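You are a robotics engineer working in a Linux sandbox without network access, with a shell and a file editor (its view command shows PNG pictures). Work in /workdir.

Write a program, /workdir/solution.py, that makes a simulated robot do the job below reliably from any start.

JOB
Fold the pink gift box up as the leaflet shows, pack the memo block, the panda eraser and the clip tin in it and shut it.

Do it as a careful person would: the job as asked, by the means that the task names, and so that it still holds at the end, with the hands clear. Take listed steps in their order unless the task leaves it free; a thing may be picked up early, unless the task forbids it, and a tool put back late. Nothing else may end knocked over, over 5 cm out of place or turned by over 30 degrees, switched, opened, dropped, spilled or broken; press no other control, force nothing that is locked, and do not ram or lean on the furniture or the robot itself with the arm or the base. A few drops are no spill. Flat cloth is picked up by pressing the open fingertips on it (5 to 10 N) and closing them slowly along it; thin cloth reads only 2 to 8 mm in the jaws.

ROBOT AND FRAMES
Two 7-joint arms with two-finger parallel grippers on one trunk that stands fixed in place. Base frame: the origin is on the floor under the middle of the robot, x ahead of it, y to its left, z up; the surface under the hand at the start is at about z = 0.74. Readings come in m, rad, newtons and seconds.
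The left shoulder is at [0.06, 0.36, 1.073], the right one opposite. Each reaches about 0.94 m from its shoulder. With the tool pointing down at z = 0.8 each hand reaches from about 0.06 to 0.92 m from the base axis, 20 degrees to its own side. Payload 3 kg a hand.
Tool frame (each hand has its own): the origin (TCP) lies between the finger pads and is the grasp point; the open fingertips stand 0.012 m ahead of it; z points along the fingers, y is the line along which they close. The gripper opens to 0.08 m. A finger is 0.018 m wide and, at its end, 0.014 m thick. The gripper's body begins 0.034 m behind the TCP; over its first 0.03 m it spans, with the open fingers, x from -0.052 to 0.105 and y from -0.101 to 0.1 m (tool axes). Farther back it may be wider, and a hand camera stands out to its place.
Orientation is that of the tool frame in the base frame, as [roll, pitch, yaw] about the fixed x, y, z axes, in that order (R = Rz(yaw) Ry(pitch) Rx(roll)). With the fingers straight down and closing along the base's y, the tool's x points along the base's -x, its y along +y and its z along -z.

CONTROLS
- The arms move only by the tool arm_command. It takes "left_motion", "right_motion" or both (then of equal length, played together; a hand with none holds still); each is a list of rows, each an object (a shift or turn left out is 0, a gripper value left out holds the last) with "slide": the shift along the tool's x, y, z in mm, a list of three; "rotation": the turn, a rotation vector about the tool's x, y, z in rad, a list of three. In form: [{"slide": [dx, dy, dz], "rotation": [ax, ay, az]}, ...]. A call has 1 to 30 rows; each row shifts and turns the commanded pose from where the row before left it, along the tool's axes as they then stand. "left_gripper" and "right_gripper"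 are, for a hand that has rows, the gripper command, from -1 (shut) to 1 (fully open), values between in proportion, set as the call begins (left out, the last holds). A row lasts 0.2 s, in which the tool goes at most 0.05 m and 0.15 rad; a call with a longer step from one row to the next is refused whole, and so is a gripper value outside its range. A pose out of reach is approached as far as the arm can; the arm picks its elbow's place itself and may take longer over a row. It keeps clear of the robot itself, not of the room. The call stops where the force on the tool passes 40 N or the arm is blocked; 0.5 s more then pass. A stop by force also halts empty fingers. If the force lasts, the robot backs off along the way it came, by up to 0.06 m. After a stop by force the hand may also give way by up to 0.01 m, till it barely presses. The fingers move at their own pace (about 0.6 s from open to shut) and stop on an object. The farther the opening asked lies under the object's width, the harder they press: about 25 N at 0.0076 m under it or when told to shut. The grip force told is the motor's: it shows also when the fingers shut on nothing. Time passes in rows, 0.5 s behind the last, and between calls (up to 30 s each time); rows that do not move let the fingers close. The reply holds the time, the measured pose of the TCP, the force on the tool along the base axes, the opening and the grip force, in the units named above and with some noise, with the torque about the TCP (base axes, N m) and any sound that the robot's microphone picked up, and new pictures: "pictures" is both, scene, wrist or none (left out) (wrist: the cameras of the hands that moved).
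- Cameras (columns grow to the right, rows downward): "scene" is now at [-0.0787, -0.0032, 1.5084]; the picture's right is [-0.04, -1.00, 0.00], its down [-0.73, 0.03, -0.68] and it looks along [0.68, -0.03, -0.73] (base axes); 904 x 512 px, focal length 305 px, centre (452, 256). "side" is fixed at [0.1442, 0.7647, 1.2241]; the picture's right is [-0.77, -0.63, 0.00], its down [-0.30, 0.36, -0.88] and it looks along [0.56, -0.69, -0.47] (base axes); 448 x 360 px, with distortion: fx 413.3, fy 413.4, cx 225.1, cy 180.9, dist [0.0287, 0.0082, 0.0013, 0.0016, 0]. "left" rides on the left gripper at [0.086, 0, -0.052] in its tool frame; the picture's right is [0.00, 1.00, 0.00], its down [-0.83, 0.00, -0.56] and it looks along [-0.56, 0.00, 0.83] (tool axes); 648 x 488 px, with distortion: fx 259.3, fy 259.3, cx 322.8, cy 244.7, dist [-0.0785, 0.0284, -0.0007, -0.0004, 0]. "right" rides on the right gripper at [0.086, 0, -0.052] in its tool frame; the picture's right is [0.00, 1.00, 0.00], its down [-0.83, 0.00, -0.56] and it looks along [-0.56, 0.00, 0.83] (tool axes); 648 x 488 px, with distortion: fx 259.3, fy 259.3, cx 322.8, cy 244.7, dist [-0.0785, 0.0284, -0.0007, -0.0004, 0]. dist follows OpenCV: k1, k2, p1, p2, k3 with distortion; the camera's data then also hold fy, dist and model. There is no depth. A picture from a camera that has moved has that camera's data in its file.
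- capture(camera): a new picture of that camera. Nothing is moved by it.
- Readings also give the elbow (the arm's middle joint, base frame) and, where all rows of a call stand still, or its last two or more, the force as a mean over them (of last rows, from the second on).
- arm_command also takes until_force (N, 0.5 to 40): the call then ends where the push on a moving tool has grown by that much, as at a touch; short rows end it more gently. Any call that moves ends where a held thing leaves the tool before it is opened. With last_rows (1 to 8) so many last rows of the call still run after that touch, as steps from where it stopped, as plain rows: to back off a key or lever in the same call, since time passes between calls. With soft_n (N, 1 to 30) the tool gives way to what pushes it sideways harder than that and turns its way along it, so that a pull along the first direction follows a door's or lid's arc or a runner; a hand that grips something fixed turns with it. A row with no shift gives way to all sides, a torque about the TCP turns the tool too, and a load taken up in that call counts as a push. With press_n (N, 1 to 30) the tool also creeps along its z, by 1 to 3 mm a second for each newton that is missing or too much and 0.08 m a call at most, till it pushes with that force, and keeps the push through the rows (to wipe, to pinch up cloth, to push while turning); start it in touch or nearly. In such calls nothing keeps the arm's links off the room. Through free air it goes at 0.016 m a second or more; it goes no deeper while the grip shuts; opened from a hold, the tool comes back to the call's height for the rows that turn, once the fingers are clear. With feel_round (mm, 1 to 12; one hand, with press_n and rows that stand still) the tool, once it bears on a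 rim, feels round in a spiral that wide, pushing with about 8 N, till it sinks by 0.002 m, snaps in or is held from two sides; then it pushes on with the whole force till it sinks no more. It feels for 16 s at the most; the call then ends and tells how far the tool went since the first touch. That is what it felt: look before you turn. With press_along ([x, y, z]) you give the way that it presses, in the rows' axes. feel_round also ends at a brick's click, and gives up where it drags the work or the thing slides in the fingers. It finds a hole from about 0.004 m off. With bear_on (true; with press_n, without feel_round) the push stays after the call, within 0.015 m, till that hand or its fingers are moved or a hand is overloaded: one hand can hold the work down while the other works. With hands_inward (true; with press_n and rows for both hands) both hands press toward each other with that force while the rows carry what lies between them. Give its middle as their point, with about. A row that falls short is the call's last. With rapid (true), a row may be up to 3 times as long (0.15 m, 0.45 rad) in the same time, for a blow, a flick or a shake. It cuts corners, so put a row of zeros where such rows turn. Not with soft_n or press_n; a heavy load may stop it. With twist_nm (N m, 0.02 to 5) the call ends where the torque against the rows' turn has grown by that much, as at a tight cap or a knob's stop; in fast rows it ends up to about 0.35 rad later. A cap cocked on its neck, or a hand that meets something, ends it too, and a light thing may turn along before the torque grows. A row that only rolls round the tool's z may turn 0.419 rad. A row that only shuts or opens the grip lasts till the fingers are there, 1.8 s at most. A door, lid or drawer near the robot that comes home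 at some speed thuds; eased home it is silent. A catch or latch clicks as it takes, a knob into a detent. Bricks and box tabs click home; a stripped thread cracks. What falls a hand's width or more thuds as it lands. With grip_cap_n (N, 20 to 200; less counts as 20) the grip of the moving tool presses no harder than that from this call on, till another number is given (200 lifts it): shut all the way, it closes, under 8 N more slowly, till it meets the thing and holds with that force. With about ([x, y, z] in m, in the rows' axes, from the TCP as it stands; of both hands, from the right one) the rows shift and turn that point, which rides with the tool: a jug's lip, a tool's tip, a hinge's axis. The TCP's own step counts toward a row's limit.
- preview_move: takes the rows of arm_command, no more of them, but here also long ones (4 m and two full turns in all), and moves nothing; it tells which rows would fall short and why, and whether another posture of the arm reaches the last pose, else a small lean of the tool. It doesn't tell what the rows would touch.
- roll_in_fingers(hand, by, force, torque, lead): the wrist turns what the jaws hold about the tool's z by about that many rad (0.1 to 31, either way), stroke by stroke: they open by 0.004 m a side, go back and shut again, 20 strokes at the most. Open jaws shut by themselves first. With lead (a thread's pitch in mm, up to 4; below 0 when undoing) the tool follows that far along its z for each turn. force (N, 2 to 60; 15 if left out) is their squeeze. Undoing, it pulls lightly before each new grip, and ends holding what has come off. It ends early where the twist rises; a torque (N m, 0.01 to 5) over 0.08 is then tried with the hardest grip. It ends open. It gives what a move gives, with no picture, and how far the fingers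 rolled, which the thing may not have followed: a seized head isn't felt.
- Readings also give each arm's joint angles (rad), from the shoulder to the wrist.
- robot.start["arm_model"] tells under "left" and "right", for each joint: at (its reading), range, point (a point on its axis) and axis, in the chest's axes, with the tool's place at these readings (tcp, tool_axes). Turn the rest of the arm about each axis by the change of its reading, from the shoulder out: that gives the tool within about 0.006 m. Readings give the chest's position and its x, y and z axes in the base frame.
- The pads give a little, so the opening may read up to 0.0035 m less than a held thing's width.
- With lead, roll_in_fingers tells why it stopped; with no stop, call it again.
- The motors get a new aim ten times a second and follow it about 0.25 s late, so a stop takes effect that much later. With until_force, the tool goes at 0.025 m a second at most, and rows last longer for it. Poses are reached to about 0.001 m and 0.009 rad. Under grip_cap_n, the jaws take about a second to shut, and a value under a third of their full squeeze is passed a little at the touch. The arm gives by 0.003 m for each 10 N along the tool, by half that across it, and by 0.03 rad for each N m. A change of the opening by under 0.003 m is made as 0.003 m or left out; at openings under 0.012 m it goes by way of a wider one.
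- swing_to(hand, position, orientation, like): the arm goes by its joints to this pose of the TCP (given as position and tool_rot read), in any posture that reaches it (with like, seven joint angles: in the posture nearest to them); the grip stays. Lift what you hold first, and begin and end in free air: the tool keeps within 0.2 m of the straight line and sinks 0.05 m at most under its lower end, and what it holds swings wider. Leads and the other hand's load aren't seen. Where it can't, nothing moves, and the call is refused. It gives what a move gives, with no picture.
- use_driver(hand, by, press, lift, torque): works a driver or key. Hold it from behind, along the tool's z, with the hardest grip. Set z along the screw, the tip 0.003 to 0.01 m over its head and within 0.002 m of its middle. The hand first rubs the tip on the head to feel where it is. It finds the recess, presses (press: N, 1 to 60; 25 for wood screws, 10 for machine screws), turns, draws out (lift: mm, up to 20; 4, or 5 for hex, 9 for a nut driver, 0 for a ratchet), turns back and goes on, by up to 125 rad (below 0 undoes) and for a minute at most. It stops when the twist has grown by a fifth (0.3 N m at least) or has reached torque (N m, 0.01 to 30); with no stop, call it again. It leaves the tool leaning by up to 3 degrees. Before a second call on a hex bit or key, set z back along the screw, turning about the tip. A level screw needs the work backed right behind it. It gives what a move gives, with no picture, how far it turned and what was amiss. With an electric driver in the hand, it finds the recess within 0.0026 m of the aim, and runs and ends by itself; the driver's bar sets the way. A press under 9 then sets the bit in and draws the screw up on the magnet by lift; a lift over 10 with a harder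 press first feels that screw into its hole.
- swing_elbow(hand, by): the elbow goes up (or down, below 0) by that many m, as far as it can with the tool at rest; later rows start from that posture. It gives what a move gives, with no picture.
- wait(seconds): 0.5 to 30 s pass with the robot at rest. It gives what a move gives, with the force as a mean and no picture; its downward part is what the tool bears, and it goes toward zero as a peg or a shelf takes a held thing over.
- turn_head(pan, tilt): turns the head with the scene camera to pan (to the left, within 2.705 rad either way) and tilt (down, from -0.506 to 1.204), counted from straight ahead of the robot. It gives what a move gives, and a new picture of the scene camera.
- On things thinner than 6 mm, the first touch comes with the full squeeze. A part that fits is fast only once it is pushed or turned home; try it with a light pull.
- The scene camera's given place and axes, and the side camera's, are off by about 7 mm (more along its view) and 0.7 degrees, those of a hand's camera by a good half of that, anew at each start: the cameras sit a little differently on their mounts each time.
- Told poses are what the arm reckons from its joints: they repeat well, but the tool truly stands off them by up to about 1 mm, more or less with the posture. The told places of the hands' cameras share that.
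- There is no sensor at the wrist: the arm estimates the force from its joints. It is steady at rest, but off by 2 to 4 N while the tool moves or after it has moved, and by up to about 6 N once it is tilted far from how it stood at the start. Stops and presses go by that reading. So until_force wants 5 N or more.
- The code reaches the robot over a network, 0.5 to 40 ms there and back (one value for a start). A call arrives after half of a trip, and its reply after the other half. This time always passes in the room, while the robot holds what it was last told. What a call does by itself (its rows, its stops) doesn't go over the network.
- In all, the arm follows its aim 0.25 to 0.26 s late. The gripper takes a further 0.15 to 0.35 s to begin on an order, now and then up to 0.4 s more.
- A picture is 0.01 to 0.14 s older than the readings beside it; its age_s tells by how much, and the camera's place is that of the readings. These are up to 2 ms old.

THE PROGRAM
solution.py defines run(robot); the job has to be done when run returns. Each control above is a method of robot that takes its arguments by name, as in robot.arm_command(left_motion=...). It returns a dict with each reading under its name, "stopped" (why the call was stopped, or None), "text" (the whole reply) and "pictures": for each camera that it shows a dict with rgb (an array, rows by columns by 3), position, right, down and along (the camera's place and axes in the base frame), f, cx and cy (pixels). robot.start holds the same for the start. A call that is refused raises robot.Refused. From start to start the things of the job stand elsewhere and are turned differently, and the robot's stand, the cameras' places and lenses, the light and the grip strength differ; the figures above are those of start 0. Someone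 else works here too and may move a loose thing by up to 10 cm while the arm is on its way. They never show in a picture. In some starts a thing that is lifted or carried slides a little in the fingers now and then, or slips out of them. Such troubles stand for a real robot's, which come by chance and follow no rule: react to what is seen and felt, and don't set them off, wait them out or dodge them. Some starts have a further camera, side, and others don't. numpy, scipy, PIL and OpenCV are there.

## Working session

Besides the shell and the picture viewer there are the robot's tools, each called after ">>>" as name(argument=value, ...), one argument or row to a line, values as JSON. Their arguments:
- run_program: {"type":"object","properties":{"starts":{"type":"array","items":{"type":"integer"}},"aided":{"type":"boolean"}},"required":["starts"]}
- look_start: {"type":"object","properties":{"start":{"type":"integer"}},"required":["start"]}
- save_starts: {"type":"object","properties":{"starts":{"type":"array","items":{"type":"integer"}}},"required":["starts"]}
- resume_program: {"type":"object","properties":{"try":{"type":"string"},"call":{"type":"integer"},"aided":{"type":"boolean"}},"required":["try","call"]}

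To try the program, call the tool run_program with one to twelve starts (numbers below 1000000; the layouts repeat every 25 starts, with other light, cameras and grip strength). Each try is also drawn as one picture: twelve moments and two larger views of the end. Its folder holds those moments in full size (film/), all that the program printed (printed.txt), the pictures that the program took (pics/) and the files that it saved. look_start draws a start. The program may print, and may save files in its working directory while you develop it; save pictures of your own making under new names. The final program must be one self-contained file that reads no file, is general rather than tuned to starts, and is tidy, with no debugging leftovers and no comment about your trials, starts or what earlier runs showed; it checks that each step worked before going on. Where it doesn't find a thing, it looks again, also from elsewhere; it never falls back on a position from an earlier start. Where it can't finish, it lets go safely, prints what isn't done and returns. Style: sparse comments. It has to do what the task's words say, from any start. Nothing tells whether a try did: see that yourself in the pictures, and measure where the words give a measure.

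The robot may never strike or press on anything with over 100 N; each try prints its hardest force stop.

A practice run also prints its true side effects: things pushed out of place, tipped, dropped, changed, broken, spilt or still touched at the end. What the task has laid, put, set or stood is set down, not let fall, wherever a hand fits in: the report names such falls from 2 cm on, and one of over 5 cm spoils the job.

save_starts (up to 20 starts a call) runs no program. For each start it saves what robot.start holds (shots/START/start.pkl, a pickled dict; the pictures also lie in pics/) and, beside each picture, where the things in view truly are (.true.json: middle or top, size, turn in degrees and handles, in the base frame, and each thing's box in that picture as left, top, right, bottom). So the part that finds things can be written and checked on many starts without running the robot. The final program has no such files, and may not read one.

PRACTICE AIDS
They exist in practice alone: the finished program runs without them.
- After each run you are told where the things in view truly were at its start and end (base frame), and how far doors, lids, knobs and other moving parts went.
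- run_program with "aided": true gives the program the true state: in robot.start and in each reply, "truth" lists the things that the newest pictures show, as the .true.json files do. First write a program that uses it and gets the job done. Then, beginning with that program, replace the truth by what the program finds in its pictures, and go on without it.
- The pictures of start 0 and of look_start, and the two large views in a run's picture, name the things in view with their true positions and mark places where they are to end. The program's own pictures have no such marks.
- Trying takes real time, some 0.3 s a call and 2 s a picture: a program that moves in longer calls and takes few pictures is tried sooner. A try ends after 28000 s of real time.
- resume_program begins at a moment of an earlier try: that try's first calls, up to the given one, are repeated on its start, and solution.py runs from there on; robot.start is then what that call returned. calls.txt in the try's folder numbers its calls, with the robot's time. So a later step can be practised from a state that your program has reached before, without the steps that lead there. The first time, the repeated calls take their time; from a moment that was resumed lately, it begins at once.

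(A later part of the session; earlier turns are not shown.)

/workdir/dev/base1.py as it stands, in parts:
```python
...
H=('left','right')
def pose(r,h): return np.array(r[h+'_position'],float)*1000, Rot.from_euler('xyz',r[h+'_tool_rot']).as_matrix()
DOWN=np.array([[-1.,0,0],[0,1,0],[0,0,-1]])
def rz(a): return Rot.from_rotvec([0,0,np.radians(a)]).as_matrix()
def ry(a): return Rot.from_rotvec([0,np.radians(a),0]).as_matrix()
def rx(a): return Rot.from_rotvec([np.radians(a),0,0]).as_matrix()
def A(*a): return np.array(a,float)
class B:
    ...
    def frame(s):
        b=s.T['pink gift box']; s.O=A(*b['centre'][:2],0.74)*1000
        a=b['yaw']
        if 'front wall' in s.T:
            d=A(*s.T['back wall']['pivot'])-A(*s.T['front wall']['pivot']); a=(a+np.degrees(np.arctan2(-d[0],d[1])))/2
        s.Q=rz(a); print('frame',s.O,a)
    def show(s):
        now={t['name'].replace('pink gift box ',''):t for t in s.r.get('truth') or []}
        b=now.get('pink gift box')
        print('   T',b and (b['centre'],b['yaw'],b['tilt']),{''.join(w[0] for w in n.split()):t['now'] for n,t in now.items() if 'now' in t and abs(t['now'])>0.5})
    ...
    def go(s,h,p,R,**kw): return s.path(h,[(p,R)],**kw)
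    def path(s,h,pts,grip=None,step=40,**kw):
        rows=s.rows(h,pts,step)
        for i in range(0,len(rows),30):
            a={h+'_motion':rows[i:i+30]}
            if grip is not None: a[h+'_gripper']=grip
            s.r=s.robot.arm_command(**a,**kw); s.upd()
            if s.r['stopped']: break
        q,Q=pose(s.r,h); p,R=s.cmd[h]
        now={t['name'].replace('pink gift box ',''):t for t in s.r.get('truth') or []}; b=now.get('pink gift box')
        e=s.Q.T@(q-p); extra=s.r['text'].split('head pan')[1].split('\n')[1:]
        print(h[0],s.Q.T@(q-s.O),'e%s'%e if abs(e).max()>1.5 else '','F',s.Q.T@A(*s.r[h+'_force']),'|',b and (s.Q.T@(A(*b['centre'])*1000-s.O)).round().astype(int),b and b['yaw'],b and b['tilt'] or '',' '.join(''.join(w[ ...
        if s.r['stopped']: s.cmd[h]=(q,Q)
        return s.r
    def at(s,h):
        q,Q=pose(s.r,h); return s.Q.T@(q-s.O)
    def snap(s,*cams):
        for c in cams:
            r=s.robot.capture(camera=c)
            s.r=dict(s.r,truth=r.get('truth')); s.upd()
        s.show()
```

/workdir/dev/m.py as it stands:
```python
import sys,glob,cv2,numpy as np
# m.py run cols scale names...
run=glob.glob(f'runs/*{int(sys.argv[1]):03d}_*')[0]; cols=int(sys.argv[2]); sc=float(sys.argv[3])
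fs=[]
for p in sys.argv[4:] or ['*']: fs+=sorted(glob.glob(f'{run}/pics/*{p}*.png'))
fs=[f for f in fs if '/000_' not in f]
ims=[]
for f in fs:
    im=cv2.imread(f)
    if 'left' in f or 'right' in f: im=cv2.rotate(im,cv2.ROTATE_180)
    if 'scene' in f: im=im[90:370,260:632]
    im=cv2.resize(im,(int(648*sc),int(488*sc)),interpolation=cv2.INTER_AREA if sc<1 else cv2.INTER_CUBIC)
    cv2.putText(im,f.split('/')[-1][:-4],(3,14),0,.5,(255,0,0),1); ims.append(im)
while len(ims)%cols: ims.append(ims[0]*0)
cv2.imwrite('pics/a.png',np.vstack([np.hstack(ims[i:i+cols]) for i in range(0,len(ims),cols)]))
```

```bash
cd /workdir; cat $(ls -d runs/* | tail -1)/printed.txt | cut -c1-900 | grep -v "wrist_t\|chest\|gripper_"; python3 dev/m.py 9 1 1.3
```

```text
frame [592. 112. 740.] -12.878766080438345
every row is in reach
l [166.9  -1.1  13.5] e[ 1.9 -1.1 13.5] F [-0.9  1.3 -0.6] | [0 0 1] -13.0   
time: 15.4
left_position: [0.7544, 0.0737, 0.7535]
left_tool_rot: [-3.14, 0.01, 2.922]
left_force: [-0.6, 1.5, -0.6]
left_joint angles: [0.49, 1.087, -0.143, 1.206, 0.169, 0.85, 0.094]
left_elbow: [0.346, 0.221, 1.1479]
right_position: [0.5424, 0.123, 0.7556]
right_tool_rot: [3.138, 0.173, 2.92]
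right_force: [1.3, 1.4, 23.7]
right_joint angles: [0.653, 0.853, 0.157, 1.676, -0.494, 0.572, 1.384]
right_elbow: [0.284, -0.1731, 1.2191]
left joints allow a turn about the tool's z of: [0.175, -0.873]
the left forearm leant on something, up to 22 N
   T ([0.592, 0.112, 0.741], -13.0, 0) {}
{'stopped': None, 'text': 'left hand would fall short: row 5, 8, 9, 10, 11, 12 (row 5: the arm would meet the other arm; short by 0.009 m and 0.0 rad; no clear posture reaches the last pose from here; it does with the tool turned by [-0.279, 0.436, 0.0] rad about the base axes)', 'left hand would fall short': 'row 5, 8, 9, 10, 11, 12 (row 5: the arm would meet the other arm; short by 0.009 m and 0.0 rad; no clear posture reaches the last pose from here; it does with the tool turned by [-0.279, 0.436, 0.0] rad about the base axes)', 'truth': [{'name': 'pink gift box', 'centre': [0.592, 0.112, 0.741], 'size': [0.183, 0.163, 0.003], 'yaw': -13.0, 'tilt': 0, 'foot_top_z': [0.74, 0.743]}, {'name': 'memo block', 'centre': [0.663, -0.159, 0.753], 'size': [0.05, 0.05, 0.018], 'yaw': 112.0, 'tilt': 0, 'foot_top_z': [0.744, 0.762]}, {'name': 'pink gift box inside', 'top': [0.592, 0.114, 0.743], 's
```

View /workdir/pics/a.png

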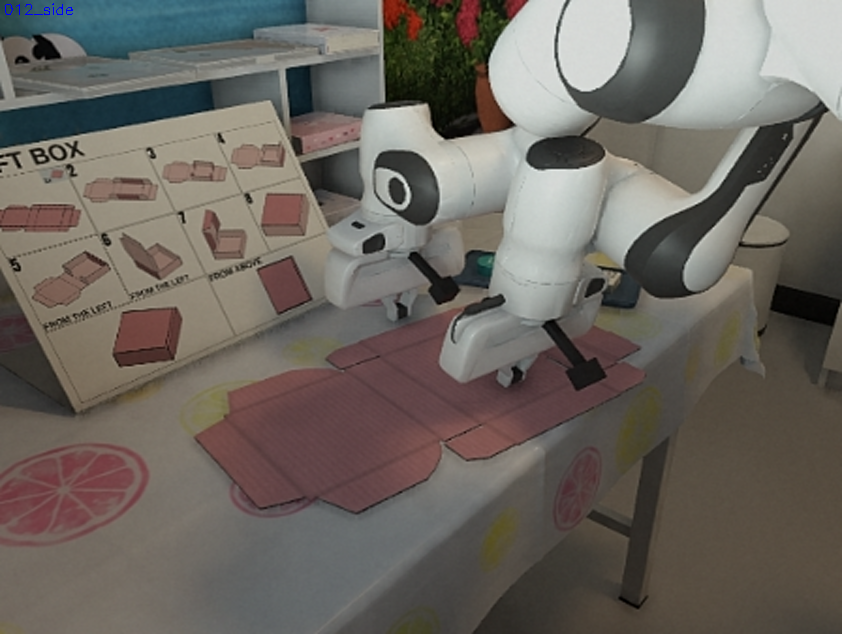

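```bash
cd /workdir; python3 - <<'E'
s=open('dev/base1.py').read()
s=s.replace("extra=s.r['text'].split('head pan')[1].split('\\n')[1:]","extra=[l for l in s.r['text'].split('\\n') if not l.startswith(('time','left_','right_','chest','head pan','stops so')) and 'joints allow' not in l]")
open('dev/base1.py','w').write(s)
E
cat dev/base1.py > solution.py; cat >> solution.py <<'E'
def run(robot):
    b=B(robot); b.frame()
    RL=rx(38)@rz(-90)@DOWN
    b.go('left',[165,200,200],rz(-90)@DOWN,grip=-1)
    b.go('right',[-60,-100,150],RL,grip=-1)
    b.go('right',[-60,0,30],RL,grip=-1)
    b.go('right',[-60,0,0],RL,step=4,until_force=6)
    b.go('right',b.at('right')-A(0,0,6),RL,step=2)
    for R,u0,g in ((rz(-90)@DOWN,154,-1),(rz(-45)@DOWN,156,-1),(DOWN,149,-1)):
        b.go('left',[170,0,25],R,grip=g)
        b.go('left',[170,0,0],R,step=3,until_force=6)
        z=b.at('left')[2]+.3
        b.go('left',[u0+4,0,z],R,step=2)
        b.go('left',[u0-8,0,z],R,step=1,until_force=6)
        u=b.at('left')[0]-1
        b.go('left',[u,0,z],R,step=2)
        for a in (3,8,20):
            b.go('left',[u-48*(1-np.cos(np.radians(a))),0,z+48*np.sin(np.radians(a))],R,step=2)
        b.go('left',[170,0,40],R); b.frame()
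E
```

```text
(no output)
```

>>> run_program(
  starts=[0],
  aided=true,
)

```text
start 0: the program ran to its end; ended at 54 s after 32 calls; force stops 0; side effects: gift is still touched; picture: runs/010_start0/film.png
truly, at the start (base frame, m): pink gift box middle [0.591, 0.111, 0.741], turned -13.0 degrees; memo block middle [0.663, -0.159, 0.753], turned 112.0 degrees; pink gift box inside top [0.591, 0.113, 0.743], turned -13.0 degrees; panda eraser middle [0.587, -0.185, 0.752], turned 103.0 degrees; clip tin middle [0.746, -0.131, 0.753], turned 109.0 degrees; pink gift box left side middle [0.478, 0.136, 0.741], turned to 0.0 degrees (shut 90.0, open 0.0); pink gift box left back ear middle [0.501, 0.239, 0.741], turned to 0.0 degrees (shut 90.0, open 0.0); blue present tray middle [0.67, -0.157, 0.746], turned 19.0 degrees; pink gift box back wall middle [0.614, 0.215, 0.741], turned to -0.0 degrees (shut 90.0, open 0.0); pink gift box left front ear middle [0.454, 0.031, 0.741], turned to -0.0 degrees (shut 90.0, open 0.0); pink gift box front wall middle [0.568, 0.007, 0.741], turned to -0.0 degrees (shut 90.0, open 0.0); pink gift box left lid wing middle [0.533, 0.339, 0.741], turned to 0.0 degrees (shut 90.0, open 0.0); pink gift box wall top middle [0.562, -0.02, 0.741], turned to -0.0 degrees (shut 90.0, open 0.0); pink gift box inner wall middle [0.556, -0.047, 0.741], turned to 0.0 degrees (shut 90.0, open 0.0); pink gift box lid middle [0.636, 0.313, 0.741], turned to 0.0 degrees (shut 90.0, open 0.0); pink gift box right side middle [0.704, 0.086, 0.741], turned to 0.0 degrees (shut 90.0, open 0.0)
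truly, at the end (base frame, m): pink gift box middle [0.566, 0.124, 0.741], turned -15.0 degrees; memo block middle [0.663, -0.159, 0.753], turned 112.0 degrees; pink gift box inside top [0.566, 0.125, 0.743], turned -15.0 degrees; panda eraser middle [0.587, -0.185, 0.752], turned 103.0 degrees; clip tin middle [0.746, -0.131, 0.753], turned 109.0 degrees; pink gift box right side middle [0.678, 0.094, 0.742], turned to 0.0 degrees (shut 90.0, open 0.0); pink gift box left side middle [0.453, 0.154, 0.742], turned to 0.1 degrees (shut 90.0, open 0.0); pink gift box front wall middle [0.538, 0.021, 0.742], turned to 0.0 degrees (shut 90.0, open 0.0); pink gift box back wall middle [0.593, 0.226, 0.741], turned to 0.0 degrees (shut 90.0, open 0.0); pink gift box right back ear middle [0.705, 0.196, 0.742], turned to 0.0 degrees (shut 90.0, open 0.0); pink gift box right front ear middle [0.65, -0.01, 0.742], turned to 0.0 degrees (shut 90.0, open 0.0); pink gift box wall top middle [0.531, -0.006, 0.742], turned to -0.0 degrees (shut 90.0, open 0.0); pink gift box left front ear middle [0.426, 0.05, 0.742], turned to -0.0 degrees (shut 90.0, open 0.0); pink gift box left back ear middle [0.481, 0.256, 0.742], turned to 0.0 degrees (shut 90.0, open 0.0); pink gift box inner wall middle [0.524, -0.032, 0.742], turned to -0.0 degrees (shut 90.0, open 0.0); pink gift box lid middle [0.619, 0.324, 0.741], turned to -0.0 degrees (shut 90.0, open 0.0)
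truly, parts that move: pink gift box left side turns from 90 (shut) to 0 (open) degrees: 0 at the start, 0 to 0.1 on the way, 0.1 at the end; pink gift box left back ear turns from 90 (shut) to 0 (open) degrees: 0 at the start, 0 to 0 on the way, 0 at the end; pink gift box back wall turns from 90 (shut) to 0 (open) degrees: -0 at the start, -0 to -0 on the way, 0 at the end; pink gift box left front ear turns from 90 (shut) to 0 (open) degrees: -0 at the start, -0 to -0 on the way, -0 at the end; pink gift box front wall turns from 90 (shut) to 0 (open) degrees: -0 at the start, -0 to -0 on the way, 0 at the end; pink gift box left lid wing turns from 90 (shut) to 0 (open) degrees: 0 at the start, 0 to 0 on the way, 0 at the end; pink gift box wall top turns from 90 (shut) to 0 (open) degrees: -0 at the start, -0 to -0 on the way, -0 at the end; pink gift box inner wall turns from 90 (shut) to 0 (open) degrees: 0 at the start, 0 to 0 on the way, -0 at the end
frame [591. 111. 740.] -12.840191745909916
l [164.8 200.2 199.2]  F [1.2 1.2 0.1] | [0 0 1] -13.0   
r [ -59.8 -100.1  149.4]  F [ 1.3 -1.2  0.6] | [0 0 1] -13.0   
r [-60.2  -0.7  29. ]  F [ 2.7 -0.4 -1. ] | [0 0 1] -13.0   
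r [-60.1   0.1  17.7] e[-0.1  0.1 17.7] F [ 2.2 -0.1  0.6] | [0 0 1] -13.0   TOUCH
r [-60.1   0.1  17.4] e[0.  0.  5.7] F [-0.1 -2.5 12.2] | [0 0 1] -13.0   
l [170.5   0.9  24.8]  F [-0.9  1.   0.9] | [0 0 1] -13.0   
l [169.9   0.6  12.2] e[-0.1  0.6 12.2] F [-2.1  1.   1.4] | [0 0 1] -13.0   TOUCH
l [158.5  -0.4  12. ]  F [1.5 0.9 0.6] | [0 1 1] -13.0   
l [146.4  -0.2  12.4]  F [-0.7  0.2  0.3] | [-8  2  1] -13.0   
l [145.1  -0.4  12.2]  F [-0.5  0.3 -0.4] | [-9  2  2] -13.0   
l [145.7  -0.1  14.9]  F [-0.3  1.1 -0.5] | [-9  2  1] -13.0  rs=0.6 
l [145.2   0.3  18.8]  F [-0.4  0.4  0.8] | [-9  2  1] -13.0  rs=0.7 
l [143.2   0.3  28.4]  F [-1.3  0.6  0.3] | [-8  2  1] -13.0  rs=0.7 
l [170.1  -0.   39.2]  F [-0.1  1.3  0.8] | [-8  2  1] -13.0  rs=0.7 
frame [584. 115. 740.] -13.049921541133147
l [170.1  -0.6  24.9]  F [0.9 0.1 1.2] | [0 0 1] -13.0  rs=0.7 
l [170.5   0.4  12.2] e[ 0.5  0.4 12.2] F [0.3 0.9 0.8] | [0 0 1] -13.0  rs=0.7 TOUCH
l [160.1  -0.7  12.3]  F [-0.1  1.  -0.4] | [0 0 1] -13.0  rs=0.7 
l [147.4  -0.2  12.1]  F [-0.3  0.9  1.6] | [-8  1  1] -14.0   
l [145.1  -0.4  12.3]  F [-0.9  0.8 -0.3] | [-11   2   1] -14.0   
l [145.3  -0.5  14.4]  F [-1.3  0.7 -0.8] | [-11   2   1] -14.0  rs=0.9 
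l [145.3  -0.7  18.9]  F [-1.7  0.7 -0.7] | [-11   2   1] -14.0  rs=0.9 
l [142.1  -0.3  28.4]  F [-0.7  0.3 -0.2] | [-11   3   1] -14.0  rs=0.9 
l [168.3   0.7  39.7] e[-1.7  0.7 -0.3] F [-0.1  0.8 -0.1] | [-11   3   1] -14.0  rs=0.9 
frame [574. 120. 740.] -13.8907986178268
l [168.2  -1.1  24.7] e[-1.8 -1.1 -0.3] F [-0.3  1.7 -0.8] | [0 0 1] -14.0  rs=0.9 
l [168.4  -0.7  12.1] e[-1.6 -0.7 12.1] F [-0.7  0.8 -0.3] | [1 0 1] -14.0  rs=0.9 TOUCH
l [153.8  -0.3  12.3]  F [0.2 2.3 0.1] | [1 0 1] -14.0  rs=0.9 
l [141.4   0.1  12.7]  F [ 0.1  1.2 -0.3] | [-8  1  2] -15.0   
l [140.4   0.3  12.5]  F [-0.5  0.7 -0.3] | [-10   2   2] -15.0   
l [140.5   0.3  14.4]  F [-1.3  1.2 -1.2] | [-10   2   1] -15.0   
l [140.7   0.1  17.6]  F [-0.   0.2 -1.1] | [-9  2  1] -15.0   
l [140.7   0.1  17.7] e[  3.2   0.1 -11.1] F [-0.1  0.4 -1.2] | [-9  2  1] -15.0   
l [172.4   0.5  28.9] e[  2.4   0.5 -11.1] F [-0.1  2.2 -2.3] | [-9  2  1] -15.0   
frame [566. 124. 740.] -15.112215009259476
```

```bash
cd /workdir; python3 - <<'E'
s=open('dev/base1.py').read()
s=s.replace("if not l.startswith(('time','left_','right_','chest','head pan','stops so')) and 'joints allow' not in l]","if not l.startswith(('time','chest','head pan','stops so')) and 'joints allow' not in l and l.split(':')[0] not in s.robot.start]")
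s=s.replace("s.Q.T@A(*s.r[h+'_force']),'|'","s.Q.T@A(*s.r[h+'_force']),'o',s.r[H[h=='left']+'_force'][2],'|'")
s+='''
    def hold(s,h,n=15):
        s.r=s.robot.arm_command(**{h+'_motion':[{}]*8},press_n=n,bear_on=True,press_along=list(s.cmd[h][1].T@A(0,0,-1)))
        s.cmd[h]=pose(s.r,h); print('hold',s.at(h),s.r[h+'_force'],s.r['text'].split('head pan')[1][20:])
'''
open('dev/base1.py','w').write(s)
E
cat dev/base1.py > solution.py; cat >> solution.py <<'E'
def run(robot):
    b=B(robot); b.frame()
    RL=rx(38)@rz(-90)@DOWN
    b.go('left',[165,200,200],rz(-90)@DOWN,grip=-1)
    b.go('right',[-60,-100,150],RL,grip=-1)
    b.go('right',[-60,0,30],RL,grip=-1)
    b.go('right',[-60,0,0],RL,step=4,until_force=6)
    b.hold('right',20)
    for R,u0,g in ((rz(-90)@DOWN,154,-1),(rz(-45)@DOWN,156,-1),(DOWN,149,-1)):
        b.go('left',[170,0,25],R,grip=g)
        b.go('left',[170,0,0],R,step=3,until_force=6)
        z=b.at('left')[2]+.3
        b.go('left',[u0+4,0,z],R,step=2)
        b.go('left',[u0-8,0,z],R,step=1,until_force=6)
        u=b.at('left')[0]-1
        b.go('left',[u,0,z],R,step=2)
        for a in (3,8,20):
            b.go('left',[u-48*(1-np.cos(np.radians(a))),0,z+48*np.sin(np.radians(a))],R,step=2)
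        b.go('left',[170,0,40],R); b.frame()
E
```

```text
(no output)
```

>>> run_program(
  starts=[0],
  aided=true,
)

```text
start 0: the program ran to its end; ended at 52 s after 32 calls; force stops 0; side effects: gift is still touched; picture: runs/011_start0/film.png
truly, at the start (base frame, m): pink gift box middle [0.591, 0.111, 0.741], turned -13.0 degrees; memo block middle [0.663, -0.159, 0.753], turned 112.0 degrees; pink gift box inside top [0.591, 0.113, 0.743], turned -13.0 degrees; panda eraser middle [0.587, -0.185, 0.752], turned 103.0 degrees; clip tin middle [0.746, -0.131, 0.753], turned 109.0 degrees; pink gift box left side middle [0.478, 0.136, 0.741], turned to 0.0 degrees (shut 90.0, open 0.0); pink gift box left back ear middle [0.501, 0.239, 0.741], turned to 0.0 degrees (shut 90.0, open 0.0); blue present tray middle [0.67, -0.157, 0.746], turned 19.0 degrees; pink gift box back wall middle [0.614, 0.215, 0.741], turned to -0.0 degrees (shut 90.0, open 0.0); pink gift box left front ear middle [0.454, 0.031, 0.741], turned to -0.0 degrees (shut 90.0, open 0.0); pink gift box front wall middle [0.568, 0.007, 0.741], turned to -0.0 degrees (shut 90.0, open 0.0); pink gift box left lid wing middle [0.533, 0.339, 0.741], turned to 0.0 degrees (shut 90.0, open 0.0); pink gift box wall top middle [0.562, -0.02, 0.741], turned to -0.0 degrees (shut 90.0, open 0.0); pink gift box inner wall middle [0.556, -0.047, 0.741], turned to 0.0 degrees (shut 90.0, open 0.0); pink gift box lid middle [0.636, 0.313, 0.741], turned to 0.0 degrees (shut 90.0, open 0.0); pink gift box right side middle [0.704, 0.086, 0.741], turned to 0.0 degrees (shut 90.0, open 0.0)
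truly, at the end (base frame, m): pink gift box middle [0.592, 0.112, 0.741], turned -12.0 degrees; memo block middle [0.663, -0.159, 0.753], turned 112.0 degrees; pink gift box inside top [0.592, 0.114, 0.743], turned -12.0 degrees; panda eraser middle [0.587, -0.185, 0.752], turned 103.0 degrees; clip tin middle [0.746, -0.131, 0.753], turned 109.0 degrees; pink gift box left side middle [0.479, 0.137, 0.742], turned to 0.3 degrees (shut 90.0, open 0.0); pink gift box right side middle [0.705, 0.087, 0.743], turned to 3.7 degrees (shut 90.0, open 0.0); pink gift box left back ear middle [0.502, 0.24, 0.742], turned to 0.1 degrees (shut 90.0, open 0.0); pink gift box left front ear middle [0.456, 0.032, 0.742], turned to 0.0 degrees (shut 90.0, open 0.0); pink gift box front wall middle [0.569, 0.008, 0.742], turned to 0.0 degrees (shut 90.0, open 0.0); pink gift box back wall middle [0.615, 0.216, 0.741], turned to 0.1 degrees (shut 90.0, open 0.0); pink gift box right back ear middle [0.728, 0.19, 0.743], turned to 0.0 degrees (shut 90.0, open 0.0); pink gift box right front ear middle [0.682, -0.018, 0.743], turned to -0.0 degrees (shut 90.0, open 0.0); pink gift box wall top middle [0.563, -0.019, 0.742], turned to -0.0 degrees (shut 90.0, open 0.0); pink gift box inner wall middle [0.557, -0.046, 0.742], turned to -0.0 degrees (shut 90.0, open 0.0); pink gift box left lid wing middle [0.534, 0.34, 0.742], turned to 0.0 degrees (shut 90.0, open 0.0)
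truly, parts that move: pink gift box left side turns from 90 (shut) to 0 (open) degrees: 0 at the start, 0 to 0.3 on the way, 0.3 at the end; pink gift box left back ear turns from 90 (shut) to 0 (open) degrees: 0 at the start, 0 to 0.1 on the way, 0.1 at the end; pink gift box back wall turns from 90 (shut) to 0 (open) degrees: -0 at the start, -0 to 0.1 on the way, 0.1 at the end; pink gift box left front ear turns from 90 (shut) to 0 (open) degrees: -0 at the start, -0 to -0 on the way, 0 at the end; pink gift box front wall turns from 90 (shut) to 0 (open) degrees: -0 at the start, -0 to -0 on the way, 0 at the end; pink gift box left lid wing turns from 90 (shut) to 0 (open) degrees: 0 at the start, 0 to 0 on the way, 0 at the end; pink gift box wall top turns from 90 (shut) to 0 (open) degrees: -0 at the start, -0 to -0 on the way, -0 at the end; pink gift box inner wall turns from 90 (shut) to 0 (open) degrees: 0 at the start, 0 to 0 on the way, -0 at the end
.1 -0.7] o 20.2 | [1 1 1] -13.0   TOUCH
l [153.9  -0.1  12.8]  F [ 3.6  0.6 -0.4] o 20.6 | [1 1 1] -13.0   right_still pressing with: 20
l [153.8  -0.   15.1]  F [ 4.7  1.3 -1.9] o 20.4 | [1 1 1] -13.0  rs=2.8 right_still pressing with: 20
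l [153.2   0.1  18.7]  F [ 5.5  0.9 -1.6] o 20.7 | [1 1 1] -13.0  rs=7 right_still pressing with: 20
l [151.5   0.2  27.7]  F [ 5.6  1.4 -2.6] o 20.9 | [1 1 2] -13.0  rs=17.8 right_still pressing with: 20
l [170.   -0.2  39.6]  F [-1.   0.9  0.6] o 20.0 | [1 1 1] -13.0  rs=1.7 right_still pressing with: 20
frame [592. 112. 740.] -12.7071463230428
l [170.   -0.9  24.7]  F [ 0.9 -0.1  1. ] o 20.1 | [0 0 1] -13.0  rs=1.7 right_still pressing with: 20
l [169.4  -0.8  12.1] e[-0.6 -0.8 12.1] F [0.9 1.  2.5] o 19.8 | [0 0 1] -13.0  rs=1.7 TOUCH
l [161.1   0.3  12.6]  F [-0.   1.  -0.6] o 19.8 | [0 0 1] -13.0  rs=1.7 right_still pressing with: 20
l [155.6   0.5  13.5] e[7.6 0.5 1.1] F [1.6 1.9 1.4] o 20.0 | [0 0 1] -12.0  rs=2.5 TOUCH
l [155.4   0.4  12.3]  F [3.4 1.9 0.7] o 20.0 | [0 0 1] -12.0  rs=1.4 right_still pressing with: 20
l [155.3   0.5  14.2]  F [ 3.8  1.9 -0.8] o 19.9 | [0 0 1] -12.0  rs=3.5 right_still pressing with: 20
l [154.9   0.6  17.9]  F [ 3.3  1.6 -2.9] o 20.1 | [0 0 1] -12.0  rs=7.8 right_still pressing with: 20
l [152.6   0.5  26.5] e[ 0.9  0.5 -2.3] F [ 5.2  1.8 -3.4] o 20.4 | [0 0 2] -12.0  rs=17.7 right_still pressing with: 20
l [168.5  -0.   38.7]  F [-0.9  1.1 -0.2] o 19.4 | [0 0 1] -12.0  rs=2.3 right_still pressing with: 20
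frame [592. 112. 740.] -12.169543639163102
l [169.5  -0.7  24.6]  F [-0.7  1.6 -1. ] o 19.8 | [0 0 1] -12.0  rs=2.3 right_still pressing with: 20
l [169.2   0.3  12.4] e[-0.8  0.3 12.4] F [-0.4  1.  -0.3] o 19.6 | [0 0 1] -12.0  rs=2.3 TOUCH
l [153.8  -0.3  12.6]  F [-1.  -0.  -0.6] o 19.7 | [0 0 1] -12.0  rs=2.3 right_still pressing with: 20
l [149.3   0.4  12.7] e[8.3 0.4 0. ] F [ 1.3  2.2 -0.5] o 19.9 | [0 0 1] -12.0  rs=3.2 TOUCH
l [149.2   0.2  12.5]  F [ 3.   3.7 -0.4] o 19.6 | [0 0 1] -12.0  rs=3.1 right_still pressing with: 20
l [149.   0.  15.]  F [ 4.2  2.  -1.8] o 20.0 | [0 0 1] -12.0  rs=5.8 right_still pressing with: 20
l [148.4  -0.4  18.9]  F [ 5.   1.1 -3. ] o 20.0 | [0 0 1] -12.0  rs=10 right_still pressing with: 20
l [145.3  -0.8  28.6]  F [-0.6  1.4 -0.9] o 19.4 | [0 0 1] -12.0  rs=3.7 right_still pressing with: 20
l [170.9  -0.1  39.2]  F [ 1.6  0.2 -1.1] o 19.8 | [0 0 1] -12.0  rs=3.7 right_still pressing with: 20
frame [592. 112. 740.] -12.340191745909916
```

```bash
cd /workdir; sed -i "s/and 'joints allow' not in l/and 'joints allow' not in l and 'still pressing' not in l/" dev/base1.py; cat dev/base1.py > solution.py; cat >> solution.py <<'E'
def run(robot):
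    b=B(robot); b.frame()
    RL=rx(38)@rz(-90)@DOWN
    R=rz(-180)@DOWN
    b.go('left',[100,200,200],rz(-90)@DOWN,grip=-1)
    b.go('left',[165,100,200],R,grip=-1)
    b.go('right',[-75,-100,150],RL,grip=-1)
    b.go('right',[-75,-20,30],RL,grip=-1)
    b.go('right',[-75,-20,0],RL,step=4,until_force=6)
    b.hold('right',25)
    v=-10
    b.go('left',[170,v,25],R)
    b.go('left',[170,v,0],R,step=3,until_force=6)
    z=b.at('left')[2]+.3
    b.go('left',[153,v,z],R,step=2)
    b.go('left',[141,v,z],R,step=1,until_force=6)
    u=b.at('left')[0]-1
    arc=lambda a:([u-49*(1-np.cos(np.radians(a))),v,z+49*np.sin(np.radians(a))*.9],R)
    b.path('left',[arc(a) for a in (0,3,6,10,15,20)],step=2)
    b.path('left',[arc(a) for a in (25,30,35,40)],step=2)
    for U in (125,113,101,92,84,76,68):
        b.go('left',[U,v,40],R,step=5)
        b.go('left',[150,v,40],R,step=10)
    for i in range(2):
        b.r=robot.wait(seconds=10); b.show()
    b.snap('side','right')
E
```

```text
(no output)
```

>>> run_program(
  starts=[0],
  aided=true,
)

```text
start 0: the program ran to its end; ended at 79 s after 30 calls; force stops 0; side effects: gift is still touched; picture: runs/012_start0/film.png
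truly, at the start (base frame, m): pink gift box middle [0.591, 0.111, 0.741], turned -13.0 degrees; memo block middle [0.663, -0.159, 0.753], turned 112.0 degrees; pink gift box inside top [0.591, 0.113, 0.743], turned -13.0 degrees; panda eraser middle [0.587, -0.185, 0.752], turned 103.0 degrees; clip tin middle [0.746, -0.131, 0.753], turned 109.0 degrees; pink gift box left side middle [0.478, 0.136, 0.741], turned to 0.0 degrees (shut 90.0, open 0.0); pink gift box left back ear middle [0.501, 0.239, 0.741], turned to 0.0 degrees (shut 90.0, open 0.0); blue present tray middle [0.67, -0.157, 0.746], turned 19.0 degrees; pink gift box back wall middle [0.614, 0.215, 0.741], turned to -0.0 degrees (shut 90.0, open 0.0); pink gift box left front ear middle [0.454, 0.031, 0.741], turned to -0.0 degrees (shut 90.0, open 0.0); pink gift box front wall middle [0.568, 0.007, 0.741], turned to -0.0 degrees (shut 90.0, open 0.0); pink gift box left lid wing middle [0.533, 0.339, 0.741], turned to 0.0 degrees (shut 90.0, open 0.0); pink gift box wall top middle [0.562, -0.02, 0.741], turned to -0.0 degrees (shut 90.0, open 0.0); pink gift box inner wall middle [0.556, -0.047, 0.741], turned to 0.0 degrees (shut 90.0, open 0.0); pink gift box lid middle [0.636, 0.313, 0.741], turned to 0.0 degrees (shut 90.0, open 0.0); pink gift box right side middle [0.704, 0.086, 0.741], turned to 0.0 degrees (shut 90.0, open 0.0)
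truly, at the end (base frame, m): pink gift box middle [0.592, 0.112, 0.741], turned -12.0 degrees; memo block middle [0.663, -0.159, 0.753], turned 112.0 degrees; pink gift box inside top [0.592, 0.113, 0.743], turned -12.0 degrees; panda eraser middle [0.587, -0.185, 0.752], turned 103.0 degrees; clip tin middle [0.746, -0.131, 0.753], turned 109.0 degrees; pink gift box left side middle [0.479, 0.137, 0.741], turned to 0.1 degrees (shut 90.0, open 0.0); pink gift box left front ear middle [0.455, 0.032, 0.742], turned to 0.0 degrees (shut 90.0, open 0.0); pink gift box right side middle [0.705, 0.087, 0.742], turned to -0.0 degrees (shut 90.0, open 0.0); pink gift box front wall middle [0.569, 0.008, 0.742], turned to 0.0 degrees (shut 90.0, open 0.0); pink gift box left back ear middle [0.502, 0.24, 0.742], turned to 0.1 degrees (shut 90.0, open 0.0); pink gift box wall top middle [0.563, -0.019, 0.742], turned to -0.0 degrees (shut 90.0, open 0.0); pink gift box right front ear middle [0.682, -0.018, 0.742], turned to -0.0 degrees (shut 90.0, open 0.0); pink gift box back wall middle [0.615, 0.216, 0.741], turned to 0.1 degrees (shut 90.0, open 0.0); pink gift box right back ear middle [0.728, 0.19, 0.741], turned to 0.0 degrees (shut 90.0, open 0.0); pink gift box inner wall middle [0.557, -0.046, 0.742], turned to -0.0 degrees (shut 90.0, open 0.0); pink gift box left lid wing middle [0.534, 0.34, 0.741], turned to 0.0 degrees (shut 90.0, open 0.0)
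truly, parts that move: pink gift box left side turns from 90 (shut) to 0 (open) degrees: 0 at the start, 0 to 0.1 on the way, 0.1 at the end; pink gift box left back ear turns from 90 (shut) to 0 (open) degrees: 0 at the start, 0 to 0.1 on the way, 0.1 at the end; pink gift box back wall turns from 90 (shut) to 0 (open) degrees: -0 at the start, -0 to 0.1 on the way, 0.1 at the end; pink gift box left front ear turns from 90 (shut) to 0 (open) degrees: -0 at the start, -0 to -0 on the way, 0 at the end; pink gift box front wall turns from 90 (shut) to 0 (open) degrees: -0 at the start, -0 to -0 on the way, 0 at the end; pink gift box left lid wing turns from 90 (shut) to 0 (open) degrees: 0 at the start, 0 to 0 on the way, 0 at the end; pink gift box wall top turns from 90 (shut) to 0 (open) degrees: -0 at the start, -0 to -0 on the way, -0 at the end; pink gift box inner wall turns from 90 (shut) to 0 (open) degrees: 0 at the start, 0 to 0 on the way, -0 at the end
.3 | [0 0 1] -13.0   
l [152.5 -11.   12.1] e[11.5 -1.  -0.6] F [-0.8 -0.9  2.8] o 25.0 | [0 0 1] -13.0   TOUCH
l [148.9  -9.5  27.9]  F [-0.2  1.7  0.2] o 24.7 | [0 0 1] -13.0   
l [140.6  -9.3  41.3]  F [ 0.3  1.3 -0.2] o 25.2 | [0 0 1] -13.0   
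l [140.5  -9.4  41.1] e[15.5  0.6  1.1] F [ 0.5  1.1 -0.1] o 24.9 | [0 0 1] -13.0   left hand out of reach, approached as far as the arm can: row 1 (row 1: the arm would meet the other arm; short by 0.004 m and 0.0 rad)
l [165.1  -9.1  40.3] e[15.1  0.9  0.3] F [-0.1  2.3 -0.5] o 24.6 | [0 0 1] -13.0   
l [141.9  -9.   41.4] e[28.9  1.   1.4] F [-0.6  0.6 -0.7] o 25.1 | [0 0 1] -13.0   left hand out of reach, approached as far as the arm can: row 6 (row 6: the arm would meet the other arm; short by 0.005 m and 0.0 rad)
l [178.7  -9.8  41. ] e[28.7  0.2  1. ] F [-0.1  1.6  1.2] o 24.8 | [0 0 1] -13.0   
l [142.   -9.1  40.9] e[41.   0.9  0.9] F [ 0.   0.7 -0.7] o 25.0 | [1 0 1] -13.0   left hand out of reach, approached as far as the arm can: row 9 (row 9: the arm would meet the other arm; short by 0.005 m and 0.0 rad)
l [191.   -8.8  40.1] e[41.   1.2  0.1] F [ 0.5  1.  -1.6] o 24.3 | [1 0 1] -13.0   
l [141.8  -9.   40.7] e[49.8  1.   0.7] F [-0.7  0.3  1. ] o 25.0 | [1 0 1] -12.0   left hand out of reach, approached as far as the arm can: row 11 (row 11: the arm would meet the other arm; short by 0.004 m and 0.0 rad)
l [200.2  -9.   40.1] e[50.2  1.   0.1] F [-0.1  1.  -0.4] o 23.6 | [1 1 1] -12.0   
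l [136.8  -9.4  41.1] e[52.8  0.6  1.1] F [-0.8  0.3  0. ] o 25.2 | [1 1 1] -12.0   
l [202.7  -8.7  40.7] e[52.7  1.3  0.7] F [-0.2  2.6 -0.6] o 24.1 | [1 1 1] -12.0   
l [136.9  -9.   40.7] e[60.9  1.   0.7] F [ 0.9 -0.3 -1.3] o 24.8 | [1 1 1] -12.0   left hand out of reach, approached as far as the arm can: row 15 (row 15: the arm would meet the other arm; short by 0.005 m and 0.0 rad)
l [211.3  -9.5  40.5] e[61.3  0.5  0.5] F [ 1.5  0.1 -1.2] o 24.2 | [1 1 1] -12.0   
l [137.3  -8.5  41.3] e[69.3  1.5  1.3] F [0.8 1.  0.2] o 24.7 | [1 1 1] -12.0   left hand out of reach, approached as far as the arm can: row 17 (row 17: the arm would meet the other arm; short by 0.005 m and 0.0 rad)
l [214.3  -9.2  40.6] e[64.3  0.8  0.6] F [-0.5  1.6 -0.3] o 24.8 | [1 1 1] -12.0   left hand out of reach, approached as far as the arm can: row 9 (row 9: the arm is stretched; short by 0.004 m and 0.0 rad)
   T ([0.592, 0.112, 0.741], -12.0, 0) {}
   T ([0.592, 0.112, 0.741], -12.0, 0) {}
   T ([0.592, 0.112, 0.741], -12.0, 0) {}
```

```bash
cd /workdir; cat dev/base1.py > solution.py; cat >> solution.py <<'E'
def run(robot):
    b=B(robot); b.frame()
    R0=rz(-90)@DOWN
    G=lambda w:w/40-1
    def P(uA,w,phi,dz,v=0):
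        R=ry(-phi)@R0
        return A(uA,v,3+dz)-R@A(0,-(w/2+13),11.7),R
    b.go('left',[100,0,100],R0,grip=G(72))
    b.go('left',*P(60,72,-2,8))
    b.go('left',*P(60,72,-2,-9),step=3)
    b.go('left',*P(60,72,-2,-9),grip=G(60))
    b.path('left',[P(63,66,-2,-9)]*3)
    for phi in (2,6,10,15,20): b.go('left',*P(63,66,phi,-9),step=2)
    w0=60
    for w,phi in ((54,25),(48,28),(42,30),(36,30),(30,30),(24,30),(18,30)):
        b.path('left',[P(63,w,phi,-7)]*3,grip=G(w),step=3)
        if w in (42,18): b.snap('side')
    b.path('left',[P(63,50,20,0)]*3,grip=G(50),step=8)
    b.path('left',[P(63,80,0,10)]*3,grip=G(80),step=8)
    b.go('left',[100,0,100],R0)
    b.r=robot.wait(seconds=20); b.show()
E
sed -i "s/'o',s.r\[H\[h=='left'\]+'_force'\]\[2\]/'w%.1f/%.0f'%(s.r[h+'_gripper_width']*1000,s.r[h+'_gripper_force'])/" solution.py dev/base1.py
```

```text
sed: -e expression #1, char 50: unknown option to 's'
```

>>> run_program(
  starts=[0],
  aided=true,
)

```text
start 0: the program ran to its end; ended at 46 s after 23 calls; force stops 1, the hardest at 40 N; side effects: none; picture: runs/013_start0/film.png
truly, at the start (base frame, m): pink gift box middle [0.591, 0.111, 0.741], turned -13.0 degrees; memo block middle [0.663, -0.159, 0.753], turned 112.0 degrees; pink gift box inside top [0.591, 0.113, 0.743], turned -13.0 degrees; panda eraser middle [0.587, -0.185, 0.752], turned 103.0 degrees; clip tin middle [0.746, -0.131, 0.753], turned 109.0 degrees; pink gift box left side middle [0.478, 0.136, 0.741], turned to 0.0 degrees (shut 90.0, open 0.0); pink gift box left back ear middle [0.501, 0.239, 0.741], turned to 0.0 degrees (shut 90.0, open 0.0); blue present tray middle [0.67, -0.157, 0.746], turned 19.0 degrees; pink gift box back wall middle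 [0.614, 0.215, 0.741], turned to -0.0 degrees (shut 90.0, open 0.0); pink gift box left front ear middle [0.454, 0.031, 0.741], turned to -0.0 degrees (shut 90.0, open 0.0); pink gift box front wall middle [0.568, 0.007, 0.741], turned to -0.0 degrees (shut 90.0, open 0.0); pink gift box left lid wing middle [0.533, 0.339, 0.741], turned to 0.0 degrees (shut 90.0, open 0.0); pink gift box wall top middle [0.562, -0.02, 0.741], turned to -0.0 degrees (shut 90.0, open 0.0); pink gift box inner wall middle [0.556, -0.047, 0.741], turned to 0.0 degrees (shut 90.0, open 0.0); pink gift box lid middle [0.636, 0.313, 0.741], turned to 0.0 degrees (shut 90.0, open 0.0); pink gift box right side middle [0.704, 0.086, 0.741], turned to 0.0 degrees (shut 90.0, open 0.0)
truly, at the end (base frame, m): pink gift box middle [0.582, 0.113, 0.741], turned -13.0 degrees; memo block middle [0.663, -0.159, 0.753], turned 112.0 degrees; pink gift box inside top [0.583, 0.115, 0.743], turned -13.0 degrees; panda eraser middle [0.587, -0.185, 0.752], turned 103.0 degrees; clip tin middle [0.746, -0.131, 0.753], turned 109.0 degrees; pink gift box right side middle [0.695, 0.086, 0.742], turned to 0.5 degrees (shut 90.0, open 0.0); pink gift box right back ear middle [0.719, 0.189, 0.742], turned to 0.4 degrees (shut 90.0, open 0.0); pink gift box right front ear middle [0.671, -0.018, 0.742], turned to 0.0 degrees (shut 90.0, open 0.0); pink gift box back wall middle [0.606, 0.216, 0.741], turned to 0.0 degrees (shut 90.0, open 0.0); pink gift box front wall middle [0.558, 0.009, 0.742], turned to 0.1 degrees (shut 90.0, open 0.0); pink gift box wall top middle [0.552, -0.018, 0.742], turned to 0.0 degrees (shut 90.0, open 0.0); pink gift box inner wall middle [0.546, -0.044, 0.742], turned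 to 0.0 degrees (shut 90.0, open 0.0); pink gift box right lid wing middle [0.733, 0.294, 0.742], turned to 0.1 degrees (shut 90.0, open 0.0); pink gift box left side middle [0.469, 0.139, 0.742], turned to 0.2 degrees (shut 90.0, open 0.0); pink gift box lid middle [0.629, 0.315, 0.741], turned to -0.0 degrees (shut 90.0, open 0.0); blue present tray middle [0.67, -0.157, 0.746], turned 19.0 degrees
truly, parts that move: pink gift box left side turns from 90 (shut) to 0 (open) degrees: 0 at the start, 0 to 0.2 on the way, 0.2 at the end; pink gift box left back ear turns from 90 (shut) to 0 (open) degrees: 0 at the start, 0 to 0.4 on the way, 0.4 at the end; pink gift box back wall turns from 90 (shut) to 0 (open) degrees: -0 at the start, -0 to 0.1 on the way, 0 at the end; pink gift box left front ear turns from 90 (shut) to 0 (open) degrees: -0 at the start, -0 to -0 on the way, -0 at the end; pink gift box front wall turns from 90 (shut) to 0 (open) degrees: -0 at the start, -0 to 0.1 on the way, 0.1 at the end; pink gift box left lid wing turns from 90 (shut) to 0 (open) degrees: 0 at the start, 0 to 0 on the way, 0 at the end; pink gift box wall top turns from 90 (shut) to 0 (open) degrees: -0 at the start, -0 to -0 on the way, 0 at the end; pink gift box inner wall turns from 90 (shut) to 0 (open) degrees: 0 at the start, 0 to 0 on the way, 0 at the end
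o 0.0 | [1 0 1] -13.0   
l [110.5   0.6  14. ] e[ 1.2  0.6 10. ] F [0.1 2.4 2.6] o 0.4 | [0 0 1] -13.0   left_mean force: [-4.58, 5.35, 18.31] right_mean force: [-0.15, 0.78, 0.09] stopped in row 1 (left hand): the force on the tool passed its limit at 40 N (the readings are from after the stop); the commanded pose is now the measured one
l [111.3   0.5  13.8] e[1.9 0.5 9.7] F [-1.7  4.6 17.8] o 0.4 | [-1  0  1] -13.0   left_mean force: [-0.88, 5.0, 17.92] right_mean force: [0.03, 0.36, 0.4]
l [110.3   0.6  15.9] e[1.8 0.6 8.6] F [-0.8  3.6 14.3] o 0.4 | [-1  0  1] -13.0   
l [108.9   0.7  18.9] e[1.3 0.7 8.5] F [-0.6  1.9 13.1] o 0.4 | [-1  0  1] -13.0   
l [107.6   0.5  21.4] e[1.3 0.5 7.9] F [-1.1  3.6 13.1] o 0.5 | [-1  0  1] -13.0   
l [105.6   0.4  25.2] e[1.2 0.4 8. ] F [ 0.9  5.  13.5] o 0.6 | [-1  0  1] -13.0   
l [103.5   0.6  28.6] e[1.2 0.6 7.9] F [ 0.1  2.6 13.5] o 0.5 | [-1  0  1] -13.0   
l [96.7 -0.5 29.8] e[ 2.4 -0.5  6.3] F [ 4.   0.8 10.9] o 0.4 | [ 2 -1  1] -13.0   left_mean force: [4.06, -0.06, 10.85] right_mean force: [0.17, 0.3, 0.42]
l [92.8 -0.6 30.4] e[ 2.6 -0.6  6.7] F [ 4.2  1.4 12. ] o 0.3 | [ 2 -2  1] -13.0   left_mean force: [4.44, 0.16, 11.96] right_mean force: [0.44, 0.43, 0.31]
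l [88.3 -0.5 29.4] e[ 1.7 -0.5  6.3] F [ 3.3  1.  11.9] o 0.3 | [ 1 -1  1] -13.0   left_mean force: [3.38, -0.1, 11.94] right_mean force: [0.57, 0.68, 0.32]
   T ([0.592, 0.11, 0.741], -13.0, 0) {}
l [85.7 -0.6 28.1] e[ 1.7 -0.6  6.5] F [ 3.5  3.1 12.6] o 0.3 | [ 1 -1  1] -13.0   left_mean force: [3.92, 2.22, 12.44] right_mean force: [0.58, 0.68, 0.31]
l [83.1 -0.5 26.8] e[ 1.7 -0.5  6.7] F [ 3.1  2.6 12.4] o -0.2 | [ 1 -1  1] -13.0   left_mean force: [3.1, 2.5, 12.86] right_mean force: [0.87, 0.51, -0.14]
l [81.1 -0.4 25. ] e[ 2.3 -0.4  6.4] F [ 3.6  3.3 13.3] o -0.2 | [ 2 -2  1] -13.0   left_mean force: [4.14, 2.43, 13.15] right_mean force: [0.89, 0.51, -0.15]
l [78.5 -0.2 23.6] e[ 2.3 -0.2  6.5] F [ 2.4  1.4 11.7] o -0.1 | [ 2 -2  1] -13.0   left_mean force: [2.64, 0.81, 11.78] right_mean force: [0.89, 0.51, -0.12]
   T ([0.593, 0.109, 0.741], -13.0, 0) {}
l [94.  -0.2 27.7]  F [-1.2  0.   5. ] o -0.7 | [-2  0  1] -13.0   left_mean force: [-1.15, 0.18, 4.78] right_mean force: [1.11, 0.62, -0.69]
l [115.7   0.3  24.2]  F [-0.5  0.7  0.2] o -0.9 | [-9  0  1] -13.0   left_mean force: [-0.04, 1.19, 0.07] right_mean force: [0.99, 0.11, -0.96]
l [98.8  0.4 99.3]  F [-0.4  0.7 -0.8] o -1.5 | [-9  0  1] -13.0   
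   T ([0.582, 0.113, 0.741], -13.0, 0) {}
```

```bash
cd /workdir; python3 - <<'E'
s=open('dev/base1.py').read()
s=s.replace("'o',s.r[H[h=='left']+'_force'][2]","'w%.1f/%.0f'%(s.r[h+'_gripper_width']*1000,s.r[h+'_gripper_force'])")
s=s.replace("and 'still pressing' not in l","and 'still pressing' not in l and 'mean force' not in l")
open('dev/base1.py','w').write(s)
E
head -5 runs/013_start0/printed.txt; python3 dev/m.py 13 2 1.2
```

```text
frame [591. 111. 740.] -12.840191745909916
l [100.3   0.6 100.2]  F [1.2 1.1 0.9] o -0.2 | [0 0 1] -13.0   
l [109.4   0.3  21.6]  F [-0.3  0.4  0.6] o 0.0 | [0 0 1] -13.0   
l [110.1   0.7  13.8] e[0.7 0.7 9.8] F [-6.   4.3 18. ] o 0.0 | [1 0 1] -13.0   
l [110.5   0.6  14. ] e[ 1.2  0.6 10. ] F [0.1 2.4 2.6] o 0.4 | [0 0 1] -13.0   left_mean force: [-4.58, 5.35, 18.31] right_mean force: [-0.15, 0.78, 0.09] stopped in row 1 (left hand): the force on the tool passed its limit at 40 N (the readings are from after the stop); the commanded pose is now the measured one
```

View /workdir/pics/a.png

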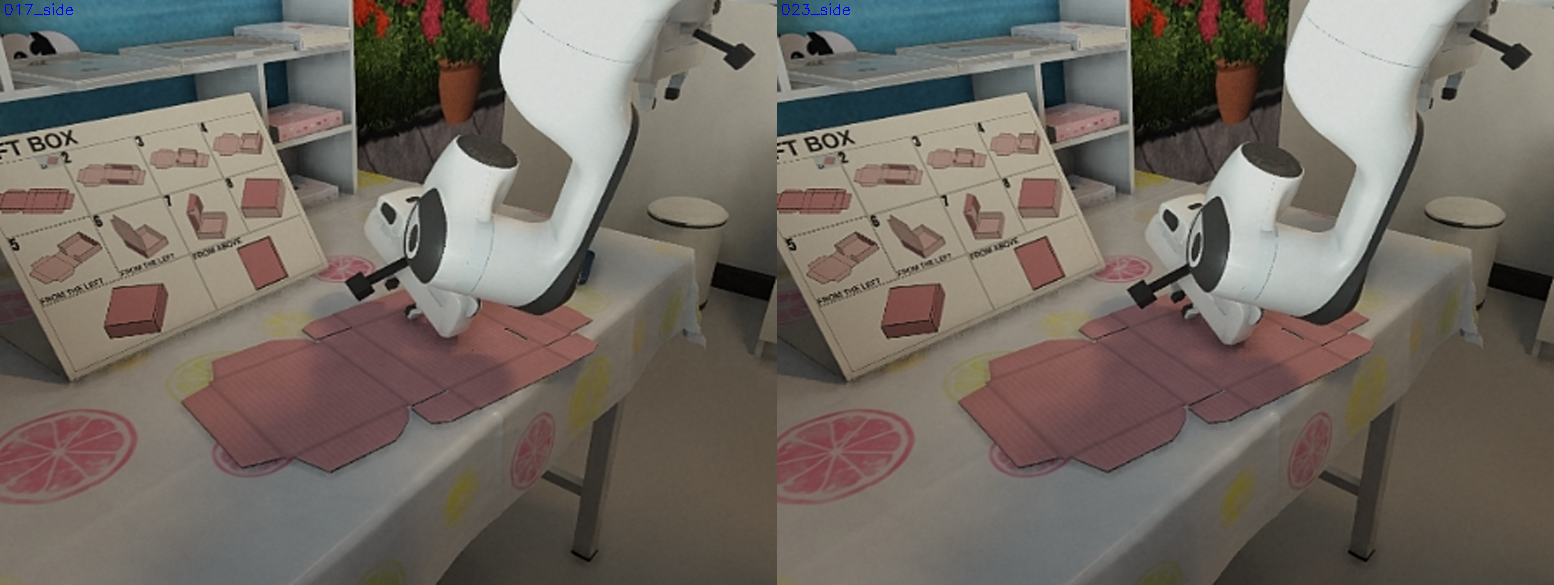

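```bash
cd /workdir; cat dev/base1.py > solution.py; cat >> solution.py <<'E'
def run(robot):
    b=B(robot); b.frame()
    R0=rz(-90)@DOWN
    G=lambda w:w/40-1
    def P(uA,w,phi,dz,v=0):
        R=ry(-phi)@R0
        return A(uA,v,3+dz)-R@A(0,-(w/2+13),11.7),R
    b.go('left',[100,0,100],R0,grip=G(72))
    for dz,ph0,wc in ((-4,-2,58),(-7,-3,58),(-4,-2,50)):
        b.go('left',*P(60,72,ph0,8),grip=G(72))
        b.go('left',*P(60,72,ph0,dz),step=3)
        b.path('left',[P(60,72,ph0,dz)]*3,grip=G(wc))
        w=b.r['left_gripper_width']*1000; uA=96+13-w/2-13
        for phi in (1,5,12,20): b.go('left',*P(uA,w,phi,dz),step=2)
        b.go('left',*P(uA,w,10,20))
        b.path('left',[P(60,72,0,20)]*3,grip=G(72)); b.frame()
E
```

```text
(no output)
```

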